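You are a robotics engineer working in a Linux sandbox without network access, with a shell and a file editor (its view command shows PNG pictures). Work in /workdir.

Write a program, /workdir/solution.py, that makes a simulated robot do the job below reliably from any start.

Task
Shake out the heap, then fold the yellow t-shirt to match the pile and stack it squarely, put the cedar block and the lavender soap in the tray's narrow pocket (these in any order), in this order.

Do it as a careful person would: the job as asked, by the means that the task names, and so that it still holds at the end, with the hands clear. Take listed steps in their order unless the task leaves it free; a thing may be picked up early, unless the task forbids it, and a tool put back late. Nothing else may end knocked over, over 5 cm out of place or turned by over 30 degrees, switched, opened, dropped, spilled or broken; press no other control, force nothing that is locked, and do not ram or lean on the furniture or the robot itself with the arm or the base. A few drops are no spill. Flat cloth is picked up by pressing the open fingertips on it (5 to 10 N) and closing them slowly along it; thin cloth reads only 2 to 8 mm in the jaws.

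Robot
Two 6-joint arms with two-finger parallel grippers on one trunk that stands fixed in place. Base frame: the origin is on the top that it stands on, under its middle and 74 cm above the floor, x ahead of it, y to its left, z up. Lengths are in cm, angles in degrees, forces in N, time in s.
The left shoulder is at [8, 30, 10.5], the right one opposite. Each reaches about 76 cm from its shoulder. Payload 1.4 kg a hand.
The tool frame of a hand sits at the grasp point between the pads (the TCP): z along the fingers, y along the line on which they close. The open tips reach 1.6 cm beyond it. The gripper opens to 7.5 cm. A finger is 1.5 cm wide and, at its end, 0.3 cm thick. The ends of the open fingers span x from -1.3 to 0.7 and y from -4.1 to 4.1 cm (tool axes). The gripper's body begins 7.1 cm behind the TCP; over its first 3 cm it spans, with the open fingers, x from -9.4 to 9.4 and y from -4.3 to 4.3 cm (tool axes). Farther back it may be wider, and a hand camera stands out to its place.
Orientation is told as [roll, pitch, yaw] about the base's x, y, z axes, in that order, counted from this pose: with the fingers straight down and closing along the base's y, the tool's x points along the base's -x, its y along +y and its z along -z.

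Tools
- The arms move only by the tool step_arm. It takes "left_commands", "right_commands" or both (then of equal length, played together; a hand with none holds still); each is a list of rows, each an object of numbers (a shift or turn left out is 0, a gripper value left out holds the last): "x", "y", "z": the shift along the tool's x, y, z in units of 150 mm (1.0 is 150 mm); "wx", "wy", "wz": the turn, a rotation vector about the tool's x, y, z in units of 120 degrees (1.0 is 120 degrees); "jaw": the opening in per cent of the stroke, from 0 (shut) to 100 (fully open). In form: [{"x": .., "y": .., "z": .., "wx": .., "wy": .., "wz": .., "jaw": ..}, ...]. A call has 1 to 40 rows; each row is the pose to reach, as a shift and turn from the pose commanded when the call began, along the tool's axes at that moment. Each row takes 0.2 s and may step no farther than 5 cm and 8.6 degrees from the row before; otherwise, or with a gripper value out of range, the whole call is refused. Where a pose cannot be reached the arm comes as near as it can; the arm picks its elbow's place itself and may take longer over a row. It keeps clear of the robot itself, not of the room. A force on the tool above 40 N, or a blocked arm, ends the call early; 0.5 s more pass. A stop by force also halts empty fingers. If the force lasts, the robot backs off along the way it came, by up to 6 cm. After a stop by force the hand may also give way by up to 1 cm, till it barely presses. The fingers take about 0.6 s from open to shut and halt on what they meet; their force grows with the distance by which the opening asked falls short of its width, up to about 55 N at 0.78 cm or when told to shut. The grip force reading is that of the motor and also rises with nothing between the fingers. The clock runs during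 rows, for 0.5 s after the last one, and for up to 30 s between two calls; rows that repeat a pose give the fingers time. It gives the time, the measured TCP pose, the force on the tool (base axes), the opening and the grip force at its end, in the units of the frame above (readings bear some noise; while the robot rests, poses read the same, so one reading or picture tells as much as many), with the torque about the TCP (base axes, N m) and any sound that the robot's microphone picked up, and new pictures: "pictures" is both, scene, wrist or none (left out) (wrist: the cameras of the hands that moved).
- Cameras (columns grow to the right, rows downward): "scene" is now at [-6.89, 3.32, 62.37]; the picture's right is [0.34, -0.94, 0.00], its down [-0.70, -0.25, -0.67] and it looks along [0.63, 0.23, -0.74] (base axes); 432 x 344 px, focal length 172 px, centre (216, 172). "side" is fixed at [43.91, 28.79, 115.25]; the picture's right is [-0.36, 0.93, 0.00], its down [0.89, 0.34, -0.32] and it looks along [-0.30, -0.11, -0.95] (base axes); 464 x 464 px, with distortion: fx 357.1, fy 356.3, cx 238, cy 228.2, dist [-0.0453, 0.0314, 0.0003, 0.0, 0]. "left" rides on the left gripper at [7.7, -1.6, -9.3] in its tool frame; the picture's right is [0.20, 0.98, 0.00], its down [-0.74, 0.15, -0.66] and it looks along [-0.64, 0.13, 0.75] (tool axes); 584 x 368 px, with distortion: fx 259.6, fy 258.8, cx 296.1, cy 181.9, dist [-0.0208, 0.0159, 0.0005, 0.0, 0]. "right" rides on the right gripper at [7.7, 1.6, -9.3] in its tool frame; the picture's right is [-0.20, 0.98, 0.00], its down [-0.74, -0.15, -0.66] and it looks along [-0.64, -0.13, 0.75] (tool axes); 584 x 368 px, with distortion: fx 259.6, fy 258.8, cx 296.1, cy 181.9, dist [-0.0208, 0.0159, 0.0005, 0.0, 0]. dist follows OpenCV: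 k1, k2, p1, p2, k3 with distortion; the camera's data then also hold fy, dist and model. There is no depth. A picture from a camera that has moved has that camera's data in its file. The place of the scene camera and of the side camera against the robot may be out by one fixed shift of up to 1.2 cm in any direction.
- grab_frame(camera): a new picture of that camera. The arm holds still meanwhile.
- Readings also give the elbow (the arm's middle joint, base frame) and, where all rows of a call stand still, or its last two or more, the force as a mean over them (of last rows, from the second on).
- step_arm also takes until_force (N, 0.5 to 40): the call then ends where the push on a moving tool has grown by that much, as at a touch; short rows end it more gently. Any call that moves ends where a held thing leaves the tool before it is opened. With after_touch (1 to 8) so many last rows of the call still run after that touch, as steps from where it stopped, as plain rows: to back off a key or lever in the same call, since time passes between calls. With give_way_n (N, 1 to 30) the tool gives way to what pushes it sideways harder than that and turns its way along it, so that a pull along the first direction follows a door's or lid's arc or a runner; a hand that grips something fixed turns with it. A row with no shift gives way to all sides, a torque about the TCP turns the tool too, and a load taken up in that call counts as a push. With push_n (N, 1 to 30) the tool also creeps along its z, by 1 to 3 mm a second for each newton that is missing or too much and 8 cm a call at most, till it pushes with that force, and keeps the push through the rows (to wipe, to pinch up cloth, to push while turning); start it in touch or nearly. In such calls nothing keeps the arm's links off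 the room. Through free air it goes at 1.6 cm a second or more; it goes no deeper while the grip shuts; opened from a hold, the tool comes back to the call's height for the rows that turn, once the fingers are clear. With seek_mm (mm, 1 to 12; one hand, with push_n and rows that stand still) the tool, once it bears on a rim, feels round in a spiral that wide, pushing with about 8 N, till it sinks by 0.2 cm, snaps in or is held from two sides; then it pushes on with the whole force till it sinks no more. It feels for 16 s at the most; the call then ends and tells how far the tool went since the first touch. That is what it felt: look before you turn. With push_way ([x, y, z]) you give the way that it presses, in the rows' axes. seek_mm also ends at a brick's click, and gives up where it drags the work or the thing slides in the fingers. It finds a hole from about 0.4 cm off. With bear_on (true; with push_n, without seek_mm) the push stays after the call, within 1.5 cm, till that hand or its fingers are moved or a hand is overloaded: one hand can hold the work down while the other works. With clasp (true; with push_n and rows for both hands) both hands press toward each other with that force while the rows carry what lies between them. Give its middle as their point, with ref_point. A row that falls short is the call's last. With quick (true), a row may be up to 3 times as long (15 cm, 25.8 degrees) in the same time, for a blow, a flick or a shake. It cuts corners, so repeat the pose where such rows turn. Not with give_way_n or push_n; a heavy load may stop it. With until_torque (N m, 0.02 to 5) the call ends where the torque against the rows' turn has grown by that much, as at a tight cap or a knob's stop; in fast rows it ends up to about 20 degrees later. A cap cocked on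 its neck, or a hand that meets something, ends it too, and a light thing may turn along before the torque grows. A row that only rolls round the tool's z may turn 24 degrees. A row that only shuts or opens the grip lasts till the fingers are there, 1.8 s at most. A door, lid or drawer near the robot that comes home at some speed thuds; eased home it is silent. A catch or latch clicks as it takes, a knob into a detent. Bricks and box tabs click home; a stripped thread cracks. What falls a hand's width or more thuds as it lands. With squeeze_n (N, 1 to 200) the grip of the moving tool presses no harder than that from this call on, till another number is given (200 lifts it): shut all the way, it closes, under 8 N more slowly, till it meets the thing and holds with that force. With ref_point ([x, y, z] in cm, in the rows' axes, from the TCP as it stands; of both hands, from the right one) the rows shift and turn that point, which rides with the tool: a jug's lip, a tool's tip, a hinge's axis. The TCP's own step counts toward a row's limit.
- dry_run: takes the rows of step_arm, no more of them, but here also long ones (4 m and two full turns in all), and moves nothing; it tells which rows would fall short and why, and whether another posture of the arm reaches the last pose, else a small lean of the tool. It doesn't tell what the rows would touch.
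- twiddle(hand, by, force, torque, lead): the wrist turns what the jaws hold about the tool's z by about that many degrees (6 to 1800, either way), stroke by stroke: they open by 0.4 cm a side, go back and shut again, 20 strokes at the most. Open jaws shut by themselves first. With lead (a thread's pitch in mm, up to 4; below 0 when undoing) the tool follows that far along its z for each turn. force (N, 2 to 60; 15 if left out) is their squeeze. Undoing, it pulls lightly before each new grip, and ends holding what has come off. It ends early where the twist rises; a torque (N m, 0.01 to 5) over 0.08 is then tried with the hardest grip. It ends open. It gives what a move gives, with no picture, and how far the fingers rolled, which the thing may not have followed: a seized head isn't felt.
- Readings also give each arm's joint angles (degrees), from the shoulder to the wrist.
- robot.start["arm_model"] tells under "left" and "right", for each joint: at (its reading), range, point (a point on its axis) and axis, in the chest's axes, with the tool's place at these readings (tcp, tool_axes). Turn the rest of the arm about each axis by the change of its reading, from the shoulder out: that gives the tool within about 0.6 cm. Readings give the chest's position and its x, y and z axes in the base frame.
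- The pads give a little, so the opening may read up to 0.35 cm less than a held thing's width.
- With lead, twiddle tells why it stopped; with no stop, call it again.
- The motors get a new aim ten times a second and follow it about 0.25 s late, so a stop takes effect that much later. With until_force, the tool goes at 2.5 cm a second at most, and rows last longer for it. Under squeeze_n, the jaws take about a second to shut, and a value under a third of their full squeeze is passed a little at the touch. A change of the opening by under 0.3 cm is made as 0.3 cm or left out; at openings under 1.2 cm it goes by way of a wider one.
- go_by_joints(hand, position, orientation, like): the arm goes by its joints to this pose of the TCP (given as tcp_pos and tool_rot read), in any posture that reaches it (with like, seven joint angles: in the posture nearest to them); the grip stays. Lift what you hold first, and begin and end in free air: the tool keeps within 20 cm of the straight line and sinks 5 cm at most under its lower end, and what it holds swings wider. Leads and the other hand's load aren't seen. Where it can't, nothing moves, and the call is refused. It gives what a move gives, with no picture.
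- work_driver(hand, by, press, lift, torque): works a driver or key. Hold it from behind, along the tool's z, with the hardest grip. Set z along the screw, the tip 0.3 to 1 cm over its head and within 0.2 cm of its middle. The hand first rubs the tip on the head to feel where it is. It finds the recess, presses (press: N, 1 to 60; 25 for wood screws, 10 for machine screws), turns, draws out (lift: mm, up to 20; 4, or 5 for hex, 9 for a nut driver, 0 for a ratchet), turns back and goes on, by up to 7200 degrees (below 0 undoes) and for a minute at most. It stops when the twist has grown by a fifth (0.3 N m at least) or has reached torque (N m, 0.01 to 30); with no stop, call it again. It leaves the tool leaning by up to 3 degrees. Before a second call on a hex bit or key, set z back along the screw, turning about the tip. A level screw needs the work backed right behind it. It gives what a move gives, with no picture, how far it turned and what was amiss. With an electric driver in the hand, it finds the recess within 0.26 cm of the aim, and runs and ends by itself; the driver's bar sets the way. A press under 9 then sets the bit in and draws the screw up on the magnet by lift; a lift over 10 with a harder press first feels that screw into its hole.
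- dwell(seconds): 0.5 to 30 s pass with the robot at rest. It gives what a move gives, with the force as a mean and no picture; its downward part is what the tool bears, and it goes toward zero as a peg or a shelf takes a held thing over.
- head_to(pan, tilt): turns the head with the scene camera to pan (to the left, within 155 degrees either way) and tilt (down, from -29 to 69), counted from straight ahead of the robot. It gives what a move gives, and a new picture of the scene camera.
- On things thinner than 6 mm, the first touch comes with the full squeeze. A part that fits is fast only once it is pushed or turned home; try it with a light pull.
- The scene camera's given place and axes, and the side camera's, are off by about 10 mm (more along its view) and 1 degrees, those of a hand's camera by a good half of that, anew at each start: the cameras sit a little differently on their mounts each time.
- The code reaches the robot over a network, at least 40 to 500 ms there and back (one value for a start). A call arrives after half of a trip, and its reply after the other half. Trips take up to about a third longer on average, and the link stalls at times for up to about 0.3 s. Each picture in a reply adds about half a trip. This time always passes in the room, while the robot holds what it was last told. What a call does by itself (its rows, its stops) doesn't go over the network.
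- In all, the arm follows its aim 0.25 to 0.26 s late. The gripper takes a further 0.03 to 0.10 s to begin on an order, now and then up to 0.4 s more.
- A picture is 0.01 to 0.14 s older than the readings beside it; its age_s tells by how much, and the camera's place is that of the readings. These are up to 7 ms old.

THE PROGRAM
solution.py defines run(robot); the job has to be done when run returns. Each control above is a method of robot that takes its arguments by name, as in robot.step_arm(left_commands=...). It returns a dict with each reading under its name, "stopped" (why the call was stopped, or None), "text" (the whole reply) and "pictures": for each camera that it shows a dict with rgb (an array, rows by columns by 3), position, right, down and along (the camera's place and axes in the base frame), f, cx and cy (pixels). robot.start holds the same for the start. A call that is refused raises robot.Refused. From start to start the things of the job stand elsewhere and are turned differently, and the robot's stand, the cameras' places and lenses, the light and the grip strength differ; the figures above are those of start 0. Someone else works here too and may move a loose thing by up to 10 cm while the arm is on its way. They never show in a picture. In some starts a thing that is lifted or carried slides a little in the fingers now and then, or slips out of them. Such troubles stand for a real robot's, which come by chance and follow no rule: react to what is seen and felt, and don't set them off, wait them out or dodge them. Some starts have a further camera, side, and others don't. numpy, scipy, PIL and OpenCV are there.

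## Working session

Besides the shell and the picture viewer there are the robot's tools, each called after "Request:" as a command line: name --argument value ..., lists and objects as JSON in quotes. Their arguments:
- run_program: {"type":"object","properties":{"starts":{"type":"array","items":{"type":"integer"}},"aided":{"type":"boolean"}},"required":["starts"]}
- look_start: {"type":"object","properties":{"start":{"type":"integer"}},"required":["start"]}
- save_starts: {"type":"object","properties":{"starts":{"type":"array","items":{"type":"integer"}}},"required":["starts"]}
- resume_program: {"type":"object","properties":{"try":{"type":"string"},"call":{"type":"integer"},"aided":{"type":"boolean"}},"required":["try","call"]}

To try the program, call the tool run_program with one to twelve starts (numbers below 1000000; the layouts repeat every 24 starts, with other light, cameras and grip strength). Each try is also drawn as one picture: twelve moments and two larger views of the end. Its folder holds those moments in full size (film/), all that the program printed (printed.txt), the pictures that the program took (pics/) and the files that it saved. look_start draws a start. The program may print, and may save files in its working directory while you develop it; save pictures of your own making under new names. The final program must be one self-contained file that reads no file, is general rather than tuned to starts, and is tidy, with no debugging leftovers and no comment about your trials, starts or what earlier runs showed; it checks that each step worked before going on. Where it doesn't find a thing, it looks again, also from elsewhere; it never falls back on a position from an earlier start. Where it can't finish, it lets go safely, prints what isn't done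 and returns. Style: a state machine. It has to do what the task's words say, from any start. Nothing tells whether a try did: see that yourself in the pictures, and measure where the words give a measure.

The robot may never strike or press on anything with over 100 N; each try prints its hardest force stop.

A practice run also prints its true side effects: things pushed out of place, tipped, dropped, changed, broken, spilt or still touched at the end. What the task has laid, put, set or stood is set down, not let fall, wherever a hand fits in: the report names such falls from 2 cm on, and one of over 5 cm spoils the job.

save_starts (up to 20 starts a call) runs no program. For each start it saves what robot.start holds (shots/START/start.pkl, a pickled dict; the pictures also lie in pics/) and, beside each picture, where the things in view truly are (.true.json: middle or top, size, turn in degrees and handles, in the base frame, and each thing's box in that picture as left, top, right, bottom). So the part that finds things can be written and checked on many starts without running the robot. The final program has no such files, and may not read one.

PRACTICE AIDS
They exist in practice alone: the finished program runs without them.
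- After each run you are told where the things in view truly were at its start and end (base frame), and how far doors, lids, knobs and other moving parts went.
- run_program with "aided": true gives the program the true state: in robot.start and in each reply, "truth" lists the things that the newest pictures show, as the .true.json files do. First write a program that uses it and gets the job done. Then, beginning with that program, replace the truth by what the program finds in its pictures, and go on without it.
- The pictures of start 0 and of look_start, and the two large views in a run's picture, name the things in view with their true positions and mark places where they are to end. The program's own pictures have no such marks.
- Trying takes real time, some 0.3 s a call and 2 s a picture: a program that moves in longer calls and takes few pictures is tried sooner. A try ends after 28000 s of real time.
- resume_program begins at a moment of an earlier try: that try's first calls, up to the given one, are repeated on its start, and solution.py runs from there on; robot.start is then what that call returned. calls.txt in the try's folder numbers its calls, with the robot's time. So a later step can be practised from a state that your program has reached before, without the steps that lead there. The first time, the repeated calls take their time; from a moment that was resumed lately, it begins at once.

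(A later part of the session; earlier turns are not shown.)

```bash
cd /workdir; wc -l src/*.py; ls dev
```

```text
   45 src/a_head.py
  217 src/b_see.py
   73 src/c_shape.py
  260 src/d_move.py
  649 src/e_job.py
 1244 total
G.py
__pycache__
body.py
bulk.py
cam.py
e_job_015.py
e_job_019.py
e_job_024.py
e_job_028.py
e_job_031.py
e_job_032.py
e_job_035.py
e_job_038.py
ed.py
errs.sh
exp009.py
exp017.py
exp019.py
exp_hand.py
exp_views.py
final.py
gapcheck.py
holes.pkl
kin.py
lg.sh
lib.py
limit.py
mock.py
mock2.py
mot.py
orth.py
ov.py
pics.py
probe_sol.py
rec.pkl
sheet.py
shut.sh
sights.pkl
states.py
strip.py
stub_main.py
t_cal.py
t_cal2.py
t_cal3.py
t_cal4.py
t_cal5.py
t_cal6.py
t_cal7.py
t_cal8.py
t_cal9.py
t_chk.py
t_fit.py
t_fold.py
t_hand.py
t_heap.py
t_hold.py
t_map.py
t_map2.py
t_map3.py
t_opt.py
t_opt2.py
t_opt3.py
t_opt4.py
t_opt5.py
t_probe.py
t_probe2.py
t_s1.py
t_small.py
t_tip.py
t_tips.py
t_tray.py
t_two.py
t_views.py
t_wrist.py
wrap.py
zoom.py
```

```bash
cd /workdir; sed -n 1,420p src/e_job.py
```

```text
# ---------------------------------------------------------------- the job

WATCH, TRAY_WATCH = (0, 56), (52, 46)                   # head pan and tilt for the work area and the tray's place
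ASIDE = {hand: pose((24, 42 * SIDE[hand]), 15) for hand in HANDS}
PRESS = 0.7                                             # a TCP aim this low presses the tips on the table
GRASP = 1.9                                             # TCP height for the block and the soap
TRAY, RIM, FLOOR = vec(35.0, 25.5), 2.6, 0.4            # the tray's length and width, its rim's and floor's height
TRAY_LINES = (-17.2, -11.2, 17.2), (-12.45, 12.45)      # its rims and the divider, from its middle
POCKET_LINES = (-3.0, 3.0), (-12.45, 12.45)
POCKET = -14.2                                          # the narrow pocket, along the tray from its middle
PILE, PILE_TOP = vec(22.9, 18.9), 4.7
STRIP = vec(18, 16.0)                                   # the near hem corner's place for the last fold
TRAY_NEAR = vec(28, -5, -94)                            # the tray's place and yaw while the shirt is rolled over
HANDLE = 7.5                                            # where along the tray its rim is taken
HANDOVER = vec(28, 4)                                   # where both hands reach the table at ease
V = {}

# Where the left hand looks at its own (1) or at the other arm's (-1) mounting plate; mirrored for the right.
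PLATE_VIEWS = ((1, (17, 12, 13, 50, 0, 0)), (-1, (15, -4, 13, -55, -15, 0)), (-1, (15, -12, 13, -100, 0, 0)),
               (1, (15, 14, 15, -160, 0, 0)))

# Two hands only a folded shirt's width apart must splay to keep their wrists and cameras clear of each other.
# Share of the way, height, then yaw, pitch and roll of the left and of the right hand.
HALF_FOLD = ((0.0, PRESS, (8, -20, 0), (15, 28, 0)),
             (0.0, 3, (8, -20, -10), (12, 28, 20)),
             (0.12, 9, (0, -10, -25), (5, 28, 15)),
             (0.48, 15, (0, -12, -30), (0, 26, 8)),
             (0.85, 10, (-12, 0, -30), (-3, 23, 8)),
             (1.0, 3.9, (-20, 8, -30), (-8, 11, 4)))
# The same for the folded shirt, held by its last fold: drawing it onto the pile, and rolling it over there.
TAKE_FOLD = ((10, -25, -8), (24, 23, -11))
DRAW_UP = ((0.0, 6, (6, -22, -12), (16, 26, 2)),
           (0.2, 9.7, (3, -18, -20), (6, 28, 18)),
           (0.7, 9.7, (0, -12, -24), (0, 28, 28)),
           (1.0, 7.7, (0, -12, -26), (0, 28, 30)))
# Here the first number is the way along the pile from its middle, and the height counts from its top.
ROLL_OVER = ((-14, 3.8, (3, -18, -18), (6, 28, 16)),
             (-25, 8, (0, -10, -24), (0, 30, 30)),
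             (-26.5, 12, (0, 0, -28), (0, 30, 30)),
             (-20, 12.5, (0, -8, -30), (0, 30, 20)),
             (-12, 11.5, (0, -10, -30), (0, 30, 15)),
             (0, 8, (-12, 0, -30), (-3, 23, 8)),
             (9.1, 4.2, (-20, 8, -30), (-8, 11, 4)))


def closing_yaw(direction, near):
    """The yaw closest to `near` at which the fingers close along this direction."""
    return near + wrapped(bearing(direction) + 90 - near, 180)


def mirrored(hand, left):
    """A pose for the left hand as the same for this hand."""
    return vec(*left) * (1, SIDE[hand], 1, SIDE[hand], 1, SIDE[hand])


def leaning(upright, towards, angle):
    """The pose with the fingers pointing that far towards a direction."""
    return upright + angle * vec(0, 0, 0, 0, heading(upright[3]) @ towards, heading(upright[3] + 90) @ towards)


def shifted(poses, x=0.0, y=0.0, z=0.0):
    return {hand: one + (x, y, z, 0, 0, 0) for hand, one in poses.items()}


def abreast(middle, z, direction, span, splay):
    """Both hands' poses on a line of this direction, the left one ahead on it."""
    return {hand: by_tips(hand, pose(middle + SIDE[hand] * span / 2 * heading(direction), z, direction + yaw, pitch, roll))
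            for hand, (yaw, pitch, roll) in zip(HANDS, splay)}


def end_places(points, out, way, inset):
    """Where the left and the right hand find a folded shirt's left (1) or right (-1) end, so far in from its sides."""
    across, along = points @ out, way * points @ left_of(out)
    sides = np.quantile(across[np.abs(along - along.max() + 5) < 3], (0.995, 0.005)) - vec(inset, -inset)
    return [side * out + way * along[np.abs(across - side) < 0.6].max() * left_of(out) for side in sides]


def arc(starts, ends, rise=0.8):
    """The way on which held points turn over a fold line to these poses."""
    way = []
    for angle in np.linspace(0, np.pi, 7)[1:]:
        way.append({hand: starts[hand] + (ends[hand] - starts[hand]) * (1 - np.cos(angle)) / 2 for hand in ends})
        for hand, end in ends.items():
            radius = np.linalg.norm((end - starts[hand])[:2]) / 2
            way[-1][hand][2] = 2.2 + (end[2] - 2.2) * angle / np.pi + rise * radius * np.sin(angle)
    return way


class Job:
    def __init__(self, robot):
        self.robot, self.arms = robot, Arms(robot)
        self.size = PILE
        self.body = 31.3
        self.head, self.visits, self.tries = None, Counter(), 0
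        self.tray, self.home, self.pile = None, None, vec(3.2, 0)
        self.done, self.given_up = set(), set()

    # ---- looking

    def look(self, head=WATCH):
        """The newest picture from the head, turned this way."""
        if head != self.head:
            self.arms.call("head_to", pan=head[0], tilt=head[1])
        elif "scene" not in self.arms.reading["pictures"]:
            self.arms.call("grab_frame", camera="scene")
        self.head = head
        return self.arms.reading["pictures"]["scene"]

    def view(self, z=0.5):
        return Plan(Picture(self.look(), self.mount), (-4, max(self.front + 1.5, 50)), (self.right, 48), z, self.tint)

    def far_view(self, z):
        """The table's far left, with the left arm swung out of the way."""
        self.move("left").travel({"left": pose((27, -10), 16, -30)}).wait(1).play()
        return Plan(Picture(self.look(TRAY_WATCH), self.mount), (-12, self.front + 4), (20, 84), z, self.tint)

    def near_view(self, hand, middle, reach, z):
        """The newest picture from a hand's camera, round this place."""
        picture, window = self.arms.picture(hand), [(one - reach, one + reach) for one in middle]
        plan = Plan(picture, *window, z)
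        plan.seen &= self.on_table(plan)
        return Plan(picture, *window, z, plan.greenest())

    def on_table(self, plan):
        return plan.seen & (plan.x < self.front - 0.3) & (plan.y > self.right + 0.3) & (np.hypot(plan.x, plan.y) > 6)

    def shirt(self, z=0.5):
        plan = self.view(z)
        parts = plan.blobs(plan.opened((plan.likeness("shirt") > 0.5) & (plan.x < self.front + 1.5), 0.3), 40)
        if not parts:
            raise Trouble("the shirt is not in view")
        return plan, ndimage.binary_fill_holes(parts[0])

    def find_tray(self):
        """Finds the tray about where it was left, or else by the pile in it. Gives the view."""
        far = self.tray is None or self.tray[1] > 35
        plan = self.far_view(RIM) if far else self.view(RIM)
        guesses, yaw = ([], 0) if self.tray is None else ([self.tray[:2]], self.tray[2])
        for part in plan.blobs(plan.closed(plan.opened(plan.likeness("pile", 30) > 0.5, 0.8), 3), 150)[:1]:
            guesses.append(plan.points(part).mean(0) - 4.5 * heading(yaw))
        fit = max((plan.frame(TRAY_LINES, guess, yaw, 5, 14) for guess in guesses), key=lambda fit: fit.contrast, default=None)
        print("tray", self.tray, fit)
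        if not fit or fit.contrast < 0.03:
            raise Trouble("the tray is not in view")
        self.tray = np.r_[fit.middle, fit.yaw]
        return plan

    def find_pile(self, plan):
        """How far the pile's middle lies along and across the tray. Its collar's end is too ragged to count."""
        along = heading(self.tray[2])
        pile = plan.box(plan.likeness("pile", 30), self.tray[:2] + 4.2 * along, self.tray[2], PILE - (2, 1), (3.4, 3.9), 2.5, 4, 1.5)
        offset = pile.middle + (pile.size[0] / 2 - 11.1) * along - self.tray[:2]
        return vec(offset @ along, offset @ left_of(along))

    def packet(self, floor=0.0):
        """The points of the shirt once it is folded in half, and the direction across it."""
        plan, mask = self.shirt(floor + 1.5)
        points = plan.points(mask)
        x, y = points.mean(0)
        fold = side_line(points, vec(0, 1), -x + vec(-7, 7))[0]
        far, near = (side_line(points, vec(way, 0), way * y + vec(-7, 7))[0] for way in (1, -1))
        return points, unit(far - near - left_of(fold))

    def find(self, name):
        """The middle of the block or the soap, and the yaw of its length."""
        for view in (self.view, self.far_view):
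            plan = view(1.0)
            found = small_things(plan, name, self.on_table(plan) & ~self.over_pile(np.dstack([plan.x, plan.y]), 2.5))
            if found and found[0][0] < 2.6:
                return found[0][1:]
        raise Trouble("the %s is not in view" % name)

    def pile_middle(self):
        return self.tray[:2] + self.pile[0] * heading(self.tray[2]) + self.pile[1] * heading(self.tray[2] + 90)

    def over_pile(self, points, margin):
        if self.tray is None:
            return np.zeros(points.shape[:-1], bool)
        offsets = (points - self.tray[:2]) @ np.array([heading(self.tray[2]), heading(self.tray[2] + 90)]).T
        return (np.abs(offsets - self.pile) < PILE / 2 + margin).all(-1)

    # ---- moving

    def move(self, *hands):
        return Motion(self.arms, hands or HANDS)

    def aside(self, motion):
        """Ends the motion with its hands out of the head camera's way."""
        hands = list(motion.rows)
        if not motion.travel({hand: ASIDE[hand] for hand in hands}).wait(1).play("scene"):
            self.retreat(hands)
        for hand in self.arms.unsure & set(hands):
            self.arms.settle(hand)

    def retreat(self, hands):
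        """From anywhere to the side: one hand after the other, the farther one first."""
        for hand in sorted(hands, key=lambda hand: -self.arms.pose[hand][0]):
            x, y, z = self.arms.pose[hand][:3]
            self.move(hand).by(x=2, z=max(11 - z, 2)).play()
            if SIDE[hand] * y < 15:
                self.move(hand).by(x=max(22 - x, 0), y=SIDE[hand] * 15 - y).play()
            if not self.move(hand).travel({hand: ASIDE[hand]}).play():
                self.arms.pose[hand] = ASIDE[hand]
            self.arms.settle(hand)

    def recover(self, hands):
        """Lowers whatever these hands hold, lets go of it and takes them out of the way."""
        high = [hand for hand in hands if self.arms.opening(hand) < 1 and self.arms.pose[hand][2] > 14]
        if high:
            motion = self.move(*high)
            inside = {hand: np.r_[min(at[0], self.front - 12), at[1:]] for hand, at in motion.pose.items()}
            motion.to(inside).to({hand: np.r_[at[:2], 12, at[3:]] for hand, at in inside.items()}).play()
        motion = self.move(*hands)
        for hand in hands:
            motion.jaw(self.arms.opening(hand) + 2.5, [hand])
        motion.wait(5).play(squeeze_n=200)
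        self.retreat(hands)

    def first_reachable(self, hand, poses):
        for end in poses:
            low = np.array([end, end + (0, 0, 2.5, 0, 0, 0)])
            spare = end + np.r_[unit(SHOULDER[hand][:2] - end[:2]), 0, 0, 0, 0]
            way = [np.r_[max(end[0], 26), end[1], 12, end[3:]], np.r_[end[:2], 11, end[3:]], end, spare]
            if joint_margin(hand, low[:, :3], plain_axes(low)).min() > 3 and self.arms.can_reach({hand: way}):
                return end
        raise Trouble("the %s hand finds no way to its place" % hand)

    def grip_pose(self, hand, place, direction, near):
        """A pose to pinch cloth with the fingers closing as nearly along this direction, and as upright, as can be."""
        pitches = (0, 10, 20, 30) if place[0] > 20 else (0, -12, 10, 20)
        changes = sorted(product((0, -20, 20, -40, 40, -60, 60, 180, -180), pitches), key=lambda c: abs(c[0]) + abs(c[1]) * (1 + 2 * (c[1] < 0)))
        return self.first_reachable(hand, [pose(place, PRESS, closing_yaw(direction, near) + turn, pitch) for turn, pitch in changes])

    def holds(self, hand, least=0.08):
        return self.arms.opening(hand) > max(least, 0.3 * (self.arms.reading[hand + "_finger_force"] < 10))

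    def pinch(self, grips, gap=4.0, height=8.0, first=None):
        """Presses the open fingertips on the cloth and closes them; harder with each try."""
        motion, grips = self.move(*grips).jaw(gap), shifted(grips, z=-0.3 * min(self.tries, 2))
        if first:
            motion.travel(first)
        motion.travel(shifted(grips, z=height)).wait(1).to(shifted(grips, z=4.2)).to(shifted(grips, z=1.3), 6)
        if not motion.to(grips, 6).wait(2).shut(5).play(slack=2):
            raise Trouble("the hands did not get to the shirt")
        held_back = [hand for hand in grips if self.arms.reading[hand + "_finger_force"] < 30]
        if held_back:
            self.move(*held_back).by(z=2).shut(3).play()
        if not all(self.holds(hand) for hand in grips):
            raise Trouble("the fingers caught no cloth")

    def let_go(self, *hands, gap=3.0):
        self.aside(self.move(*hands).jaw(gap).wait(4).by(z=3, speed=12).by(z=7))

    def carry(self, motion, pictures=None):
        if not motion.play(pictures, slack=3):
            raise Trouble("a hand fell short of its way")
        if not all(self.holds(hand, 0.05) for hand in motion.rows):
            raise Trouble("the shirt slipped from the fingers")

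    def shake(self, motion):
        for _ in range(2):
            motion.by(z=-11, speed=60).wait(1).by(z=11, speed=60).wait(1)
        return motion

    def follow(self, way, speed=16):
        motion = self.move(*way[0])
        for poses in way:
            motion.to(poses, speed)
        self.carry(motion.wait(1), V.get("snap"))

    def take(self, hand, name, by_ends=False, pitches=(0, -15, 15, 30)):
        """Picks up a small thing; gives the angle from the hand's yaw to the thing's length."""
        place, along = self.find(name)
        yaws = sorted((wrapped(along + turn) for turn in (90, -90)), key=abs)
        if not by_ends:
            yaws = sorted((wrapped(along + turn) for turn in (0, 180)), key=abs) + yaws
        grip = self.first_reachable(hand, [pose(place, GRASP, yaw + off, pitch) for off in (0, 15, -15, 30, -30)
                                           for pitch in pitches for yaw in yaws])
        print("take", name, place.round(1), along, grip[3:])
        motion = self.move(hand).jaw(7.5).travel({hand: grip + (0, 0, 9, 0, 0, 0)}).wait(1).to({hand: grip + (0, 0, 4, 0, 0, 0)})
        whole = motion.to({hand: grip}, 8).wait(1).jaw(0).wait(6).play(squeeze_n=35)
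        if not whole or not 1.5 < self.arms.opening(hand) < THINGS[name][0] + 0.4:
            raise Trouble("the fingers missed the %s" % name)
        return 90 * round(wrapped(along - grip[3], 180) / 90)

    def bring(self, hand, way, speed=20, pictures=None):
        """Carries the held thing through these poses."""
        held, motion = self.arms.opening(hand), self.move(hand)
        for one in way:
            motion.to({hand: one}, speed)
        if not motion.wait(2).play(pictures) or self.arms.opening(hand) < held - 1:
            raise Trouble("a thing slipped from the %s hand" % hand)

    def put(self, hand, place, yaws):
        """Carries the held thing low over the table and sets it down."""
        start, low = self.arms.pose[hand], vec(0, 0, 2.8, 0, 0, 0)
        end = self.first_reachable(hand, [pose(place, GRASP, yaw, start[4]) for yaw in yaws])
        self.bring(hand, [start + low, end + low, end + low / 3, end])
        self.let_go(hand, gap=min(self.arms.opening(hand) + 2, 7.5))

    def slide_tray(self, stops):
        """Takes the tray by the rim of its right side and slides it through these stops: x, y and yaw."""
        handle = lambda at, out=0.0: pose(at[:2] + HANDLE * heading(at[2]) - (TRAY[1] / 2 - 0.25 + out) * heading(at[2] + 90), 2.4, at[2])
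        wide = handle(self.tray, 0.7)
        self.move("left").jaw(4.2).travel({"left": wide + (0, 0, 11, 0, 0, 0)}).wait(1).to({"left": wide}, 15).wait(2).play()
        if self.arms.measured("left")[0][2] > 3.6:
            raise Trouble("the fingers did not get round the tray's rim")
        self.move("left").jaw(0).to({"left": handle(self.tray)}).wait(5).play(squeeze_n=200)
        if not 0.2 < self.arms.opening("left") < 1.0:
            raise Trouble("the fingers missed the tray's rim")
        self.home = self.tray if self.home is None else self.home
        motion = self.move("left")
        for stop in stops:
            motion.to({"left": handle(stop)}, 12)
        goal = motion.pose["left"]
        motion.wait(2).play(slack=3)
        at = self.arms.measured_pose("left")
        self.tray = np.r_[at[:2] - handle(vec(0, 0, at[3]))[:2], at[3]]
        if np.linalg.norm((goal - at)[:2]) > 5 or self.arms.opening("left") < 0.2:
            raise Trouble("the tray did not follow")
        self.move("left").by(*(goal - at)[:2], speed=6).wait(2).to({"left": goal}).play(slack=3)
        self.move("left").jaw(3).wait(4).by(z=11).play(slack=3)
        self.tray = stops[-1]

    def tray_route(self, goal):
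        """The stops on the tray's way: it has to get past the left arm's foot, and makes a quarter turn."""
        lane, home = min(self.front - 5, 34), self.tray if self.home is None else self.home
        stops = [vec(lane, home[1], 0)] + [vec(lane, 30 - 3 * step, -30 * step) for step in range(4)] + [vec(TRAY_NEAR[0], 12, -90)]
        if goal[2] < -45:
            return [stop for stop in stops[:-1] if stop[1] < self.tray[1] + 1 and self.tray[2] > -80] + [goal]
        return [stop for stop in stops[::-1] if stop[1] > self.tray[1] + 1 and self.tray[1] < home[1] - 6] + [goal]

    def take_fold(self, floor=0.0):
        """Pinches the folded shirt by the ends of its last fold; gives the middle between the hands, their direction and distance."""
        points, out = self.packet(floor)
        far, near = end_places(points, out, 1, 1.7 + 0.4 * self.tries)
        span, held = max(np.linalg.norm(far - near), 15), (far + near) / 2 - V.get("bite", 0.7) * left_of(out)
        print("fold", far, near, bearing(out), np.ptp(points @ left_of(out)))
        grips = abreast(held, (floor + PRESS) - 0.3 * (floor > 0), bearing(out), span, V.get("take", TAKE_FOLD))
        self.pinch(grips, V.get("gap1", 3.6), 7, {"left": grips["left"] + (5, 10, 13, 0, 0, 0), "right": grips["right"] + (5, -10, 10, 0, 0, 0)})
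        return held, bearing(out), span

    # ---- states

    def survey(self):
        self.move().by(z=4).to(ASIDE, 50).play()
        for hand in HANDS:
            self.arms.settle(hand)
        self.mount, self.tint, self.front, self.right = calibrate(self.look())
        return "gauge_arms"

    def gauge_arms(self):
        """Learns how far each arm's readings are off, from its camera's views of the mounting plates."""
        for hand in HANDS:
            errors, sights, motion = np.zeros(12), [], self.move(hand).jaw(0).travel({hand: mirrored(hand, (26, 12, 14, 40, 0, 0))})
            for plate, view in PLATE_VIEWS:
                if not motion.travel({hand: mirrored(hand, view)}).wait(2).play("wrist"):
                    raise Trouble("the %s hand did not get to its view" % hand)
                shot, motion = (self.arms.measured(hand), self.arms.reading["pictures"][hand]), self.move(hand)
                holes = plate_holes(hand_picture(hand, *shot, errors), plate * SIDE[hand])
                if holes:
                    sights.append((*shot, *holes))
                    errors = arm_errors(hand, sights)
            self.arms.errors[hand] = errors
            print("errors", hand, len(sights), errors.round(1))
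            self.aside(self.move(hand).travel({hand: mirrored(hand, (26, 20, 15, -60, 0, 0))}))
        return V.get("state", "clear_area")

    def clear_area(self):
        """Parks the block and the soap at the table's right end, out of the shirt's way."""
        places = {name: self.find(name)[0] for name in THINGS}
        spots = [vec(x, max(self.right + 4, -35)) for x in (min(self.front - 4.5, 38), 24.5)]
        for name, other in zip(THINGS, list(THINGS)[::-1]):
            if places[name][1] > -30.5:
                spot = max(spots, key=lambda spot: min(np.linalg.norm(spot - places[other]), 8))
                angle = self.take("right", name)
                self.put("right", spot, [wrapped(-angle - 30, 180) + 30, 0, 45])
                return "clear_area"
        self.move("right").wait(1).play("scene", squeeze_n=200)
        return "shake_out"

    def shake_out(self):
        plan, mask = self.shirt()
        tips = opposite_tips(resampled(plan.outline(mask)), plan.eye)
        across = unit(tips[0][0] - tips[1][0])
        grips = {}
        for hand, (tip, outward, _) in zip(HANDS, tips):
            outward = unit(outward + SIDE[hand] * across)
            if hand == "right":
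                outward = heading(bearing(outward) + V.get("turn1", 25))
            grips[hand] = self.grip_pose(hand, tip - (1.3 if hand == "left" else 0.9) * outward, outward, 20 * -SIDE[hand])
        self.pinch(grips, 3.8, 11)
        both = lambda x, z, span: {hand: pose((x, 5 + SIDE[hand] * span / 2), z, -SIDE[hand] * 30) for hand in HANDS}
        low = np.interp(self.front, (36.5, 39.5, 44.5, 49.5), (28, 26, 21, 16))
        ends = {"left": pose((18.5, 25), low, 30), "right": pose((15.5, -17), low, -15, 28, 18)}
        self.carry(self.shake(self.move().by(z=10).to(both(self.front + 2, 36, 44), 35)))
        self.carry(self.move().to(both(self.front + 1, low + 3, 43)).to(ends).to(shifted(ends, z=11 - low), 15))
        self.aside(self.move("left").to({"left": pose((20, 25), 6, 30)}).jaw(4).wait(4).by(z=8))
        return "spread"

    def spread(self):
        plan, mask = self.shirt()
        ring = resampled(plan.outline(mask))
        corner, outward, _ = max(corners(ring), key=lambda c: c[0] @ heading(-30))
        left_yaw = -10
        grip = self.grip_pose("left", corner - 1.7 * outward, heading(bearing(outward) + 45), -70)
        print("corner", corner, bearing(outward), grip)
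        self.pinch({"left": grip}, first={"left": pose((34, 20), 14, grip[3] / 2)})
        lead, span = V.get("lead", 9), V.get("span", 30.5)
        both = lambda x, z, ahead, above: {"left": pose((x, span - 11.5), z, left_yaw),
                                           "right": pose((x - ahead, -11.5), z + above, np.interp(x - ahead, (3, 9), (25, 70)))}
        out, near = self.front + 4, np.clip(self.front - 26, 12, 18)
        self.carry(self.shake(self.move().by(z=10).to(both(out, 28, 0, lead), 35)))
        self.carry(self.move().to(both(out, 8, 0, lead)).to(both(out - 8, 6, lead - 1, 2))
                   .to(both(near + 6, 4, lead, 0)).to(both(near, 2.6, lead, 0)).wait(1), "scene")
        return "fold_near"

    def fold_near(self):
```

```bash
cd /workdir; sed -n 420,650p src/e_job.py
```

```text
    def fold_near(self):
        flap, starts, ends = (self.body - self.size[1]) / 2, dict(self.arms.pose), {}
        for hand, beyond in zip(HANDS, (-1.2, V.get("lead", 9) - 1.2)):
            end = pose(starts[hand][:2] + (2 * (flap + beyond) - V.get("bend", 0.5), 0), 2.7, starts[hand][3])
            ends[hand] = leaning(end, vec(-1, 0), V.get("tilt", 20))
        self.follow(arc(starts, ends))
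        self.let_go()
        return "draw_in"

    def drag(self, way, x):
        """Takes the near (-1) or far (1) folded edge by its ends and draws it square to this x."""
        plan, mask = self.shirt()
        points = plan.points(mask)
        normal, edge = side_line(points, vec(way, 0), sorted(way * (points[:, 1].mean() + vec(-14, 14))))
        along, inset = way * left_of(normal), V.get("band", 2.0)
        band = points[np.abs(points @ normal - edge + inset) < 0.6] @ along
        grips, ends = {}, {}
        for hand, end in zip(HANDS, (band.max() - 1.3, band.min() + 1.3)):
            grips[hand] = pose((edge - inset) * normal + end * along, PRESS, closing_yaw(along, 0))
            ends[hand] = pose((x - way * inset, STRIP[1] + end - band.max()), 2.6)
        print("drag", grips, ends)
        self.pinch(grips)
        self.carry(self.move().by(z=2.2).to(ends, 15).wait(1))
        self.let_go()

    def draw_in(self):
        self.drag(-1, np.clip(self.front - 36, 11.5, 17))
        return "fold_far"

    def draw_out(self):
        self.drag(1, min(STRIP[0] + self.size[1], self.front - 1))
        return "fold_half"

    def fold_far(self):
        """Folds the far side in by the hem's corner and the cuff; again, where either has stayed out."""
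        plan, mask = self.shirt()
        points, ring = plan.points(mask), resampled(plan.outline(mask))
        normal, edge = side_line(points, vec(-1, 0), (-16, 14))
        out, along = -normal, -left_of(normal)
        line, again = self.size[1] - edge, self.visits["fold_far"] > 1
        hem_end = ring @ along > (ring @ along).max() - 16
        tips = [max(ring[hem_end], key=lambda p: p @ (out + along)), max(ring[~hem_end], key=lambda p: p @ (out - 0.4 * along * (not again)))]
        grips, ends = {}, {}
        for hand, tip, depth in zip(HANDS, tips, (5.0, 11.0)):
            print("far", hand, tip, tip @ out - line)
            if tip @ out - line > 2:
                place = tip - V.get("deep", 0.7) * out - SIDE[hand] * 1.3 * along * (hand == "left" or not again)
                place = place - max(0, place[0] - self.front + 2.2) * out
                beyond, yaw = place @ out - line, closing_yaw(out, -90 * SIDE[hand])
                grips[hand] = pose(place, PRESS, yaw)
                inside = max(beyond - V.get("bend", 0.5), depth * again)
                ends[hand] = leaning(pose(place - (beyond + inside) * out, 3.0, yaw), out, V.get("tilt", 20))
        if not grips or self.visits["fold_far"] > 3:
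            return "draw_out"
        self.pinch(grips)
        self.follow(arc(grips, ends))
        self.let_go(*grips)
        return "fold_far"

    def fold_half(self):
        plan, mask = self.shirt(1.0)
        points = plan.points(mask)
        near, far = side_line(points, vec(-1, 0), (-14, 16))[0], side_line(points, vec(1, 0), (-16, 14))[0]
        out = unit(far - near)
        along = left_of(out)
        collar, hem = np.quantile(points @ along, (0.002, 0.998))
        sides = lambda low, high: np.quantile(points[(points @ along > low) & (points @ along < high)] @ out, (0.995, 0.005))
        drift = sides(collar + 5, collar + 12).mean() - sides(hem - 5, hem).mean()
        line, ear = collar + V.get("length", 23.4) - 0.7, 2.6
        starts, ends = {}, {}
        for hand, side in zip(HANDS, sides(hem - 5, hem)):
            across = side - SIDE[hand] * 1.5
            reach = (points[np.abs(points @ out - across) < 0.6] @ along).max()
            starts[hand] = across * out + (reach - 0.9) * along
            ends[hand] = (across + drift) * out + (2 * line - reach + ear + V.get("bulge", 1.0)) * along
        way = [{hand: by_tips(hand, pose(starts[hand] + share * (ends[hand] - starts[hand]), z, bearing(out) + yaw, pitch, roll))
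                for hand, (yaw, pitch, roll) in zip(HANDS, angles)} for share, z, *angles in HALF_FOLD]
        print("half", collar, hem, drift, starts, ends)
        self.pinch({"right": way[0]["right"]}, gap=3.6, height=6)
        self.carry(self.move("right").to(way[1]))
        self.pinch({"left": way[0]["left"]}, gap=3.6, height=6, first={"left": way[0]["left"] + (3, 12, 11, 0, 0, 0)})
        self.follow(way[1:], 20)
        self.release_flip()
        return "fetch_tray"

    def release_flip(self):
        """Lets go at the end of a flip to the right, brushing the pinched edge flat."""
        self.move().jaw(2.5).wait(3).by(y=-2.3, speed=10).by(x=0.5, z=4, speed=12).play()
        z = self.arms.pose["left"][2] + 5
        self.aside(self.move().to({"left": pose((38, 2), z + 2, -10, 0, -10), "right": pose((21, -23), z, 0, 10)}))

    def fetch_tray(self):
        """Brings the tray up to the folded shirt, since only one arm reaches its own place."""
        goal = vec(TRAY_NEAR[0], self.packet()[0][:, 1].max() + 6.3 + TRAY[0] / 2, -90)
        self.find_tray()
        self.slide_tray(self.tray_route(goal))
        self.aside(self.move("left"))
        return "draw_up"

    def draw_up(self):
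        self.pile = self.find_pile(self.find_tray())
        print("mid", self.home, self.tray, self.pile)
        start, direction, span = self.take_fold()
        along, turn = heading(self.tray[2]), self.tray[2] + 90 - direction
        end = self.pile_middle() + (self.pile_middle()[1] - 20.5) * along
        self.follow([abreast(start + share * (end - start), z, direction + share * turn, span, splay) for share, z, *splay in DRAW_UP], 12)
        motion = self.move().jaw(3).wait(4).by(y=0.7, z=3, speed=10)
        motion.to({"left": motion.pose["left"] + (2, 4, 4, 0, 0, 0), "right": motion.pose["right"] + (0, -3, 4, 0, 0, 0)})
        self.aside(motion.to({"left": pose((38, 32), 17, 0, 0, -10), "right": pose((23, -8), 17, 0, 10)}))
        return "shift_tray"

    def shift_tray(self):
        self.find_tray()
        self.slide_tray([TRAY_NEAR])
        self.aside(self.move("left").by(x=7, z=2))
        return "stack"

    def stack(self):
        """Rolls the shirt over on the pile. Its loose end stays down all the while, so that nothing swings open."""
        self.find_tray()
        along, middle = heading(self.tray[2]), self.pile_middle()
        print("near", self.tray, middle)
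        span = self.take_fold(PILE_TOP)[2]
        way = [abreast(middle + ahead * along, PILE_TOP + z, self.tray[2] + 90, span, splay) for ahead, z, *splay in V.get("roll", ROLL_OVER)]
        self.follow(way, 16)
        self.release_flip()
        return "square_up"

    def square_up(self):
        self.find_tray()
        plan, mask = self.shirt(PILE_TOP + 0.9)
        along, across = ((plan.points(mask) - self.pile_middle()) @ heading(self.tray[2] + turn) for turn in (0, 90))
        ends = lambda values: np.quantile(values, (0.003, 0.997)).round(1) if len(values) else None
        print("square", ends(along), ends(across), [ends(across[np.abs(along - at) < 1.5]) for at in (-7, 0, 7)],
              [ends(along[np.abs(across - at) < 1]) for at in (-6, 0, 6)])
        self.done.add("shirt")
        return V.get("after", "return_tray")

    def return_tray(self):
        if self.home is not None:
            self.find_tray()
            print("back", self.tray, self.home)
            if (np.abs(self.tray - self.home) > (2.5, 2.5, 8)).any() and self.visits["return_tray"] <= 3:
                self.slide_tray(self.tray_route(self.home))
                return "return_tray"
            self.aside(self.move("left"))
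        return V.get("last", "hand_over")

    def waiting(self):
        return [name for name in THINGS if name not in self.done | self.given_up]

    def hand_over(self):
        """Sets the next small thing down where the left hand gets at it."""
        if not self.waiting():
            return "finish"
        name = self.waiting()[0]
        place, _ = self.find(name)
        if place[1] > HANDOVER[1] - 10:
            return "stow"
        angle = self.take("right", name)
        self.put("right", HANDOVER, [wrapped(90 - angle - 30, 180) + 30])
        return "hand_over"

    def stow(self):
        name, lean = self.waiting()[0], 15
        self.find_tray()
        self.aside(self.move("left"))
        angle = self.take("left", name, by_ends=True, pitches=(lean,))
        onward, start, floor = heading(self.tray[2]), self.arms.pose["left"], self.arms.measured("left")[0][2] + FLOOR
        pocket, yaw = self.tray[:2] + POCKET * onward, self.tray[2] + wrapped(90 - angle, 180)
        first = np.clip(54 - pocket[1], 3.8, 8.3)
        spot = pocket - 0.4 * onward + (first - 7.6 * bool(self.done & set(THINGS))) * left_of(onward)
        bends = np.array([(27, min(self.tray[1] - 18, 30)), (max(pocket[0], 16), 40), (max(spot[0], 10), min(spot[1], 48)),
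                          (spot[0], min(spot[1], 52)), spot])
        lift = 9.4 if self.over_pile(np.linspace(bends[:-1], bends[1:], 9), 3.5).any() else 5.2
        way = [pose(bend, GRASP + lift, yaw + turn, lean) for bend, turn in zip(bends, (-35, -15, 0, 0, 0))]
        self.bring("left", [start + (0, 0, 2.8, 0, 0, 0), np.r_[way[0][:2], GRASP + 2.8, way[0][3:]]] + way)
        at = lambda shift, lift: pose(spot + shift * onward, GRASP + lift, yaw, lean)
        for shift in (0, 1.2, -1.2):
            self.bring("left", [at(shift, 4.5), at(shift, FLOOR - 0.1)], 8)
            if self.arms.measured("left")[0][2] < floor + 0.9:
                break
            self.bring("left", [at(shift, 5.2)], 8)
        else:
            self.bring("left", way[::-1])
            self.put("left", HANDOVER, [yaw])
            raise Trouble("the %s did not go into the pocket" % name)
        self.move("left").jaw(self.arms.opening("left") + 1.5).wait(4).by(z=4, speed=10).by(z=6).wait(1).play("wrist")
        plan = self.near_view("left", pocket, 18, 1.4)
        seen = small_things(plan, name, plan.seen & ~self.over_pile(np.dstack([plan.x, plan.y]), 1.5))
        print("laid", spot, seen[:2])
        self.aside(self.move("left"))
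        if not any(misfit < 3 and np.linalg.norm(place - spot) < 3.5 for misfit, place, _ in seen):
            raise Trouble("the %s does not show in the pocket" % name)
        self.done.add(name)
        return "hand_over"

    def finish(self):
        """Takes a last look at the tray, with the hands clear of it."""
        self.find_tray()


SHIRT_STATES = ("clear_area", "shake_out", "spread", "fold_near", "draw_in", "fold_far", "draw_out", "fold_half",
                "fetch_tray", "draw_up", "shift_tray", "stack", "square_up")


def run(robot):
    job, state, failures = Job(robot), "survey", Counter()
    while state:
        step = (state, job.waiting()[0] if state in ("hand_over", "stow") and job.waiting() else None)
        job.visits[state] += 1
        job.tries = failures[step]
        try:
            state = getattr(job, state)()
        except (Trouble, robot.Refused) as trouble:
            print("%s: %s" % (state, trouble))
            failures[step] += 1
            keeps_hold = state == "spread" and failures[step] < 3 and job.holds("right") and job.arms.pose["right"][0] < 18 and job.arms.pose["right"][1] < -15
            try:
                job.recover(["left"] if keeps_hold else HANDS)
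            except (Trouble, robot.Refused):
                break
            if step[1]:
                job.given_up |= {step[1]} if failures[step] >= 4 else set()
                state = "hand_over"
            elif failures[step] >= 4 or state in ("spread", "fold_near") and not keeps_hold:
                state = "return_tray" if state in SHIRT_STATES else "hand_over" if state == "return_tray" else None
    for name in ("shirt", *THINGS):
        if name not in job.done:
            print("Not done: the %s is not in its place." % name)
```

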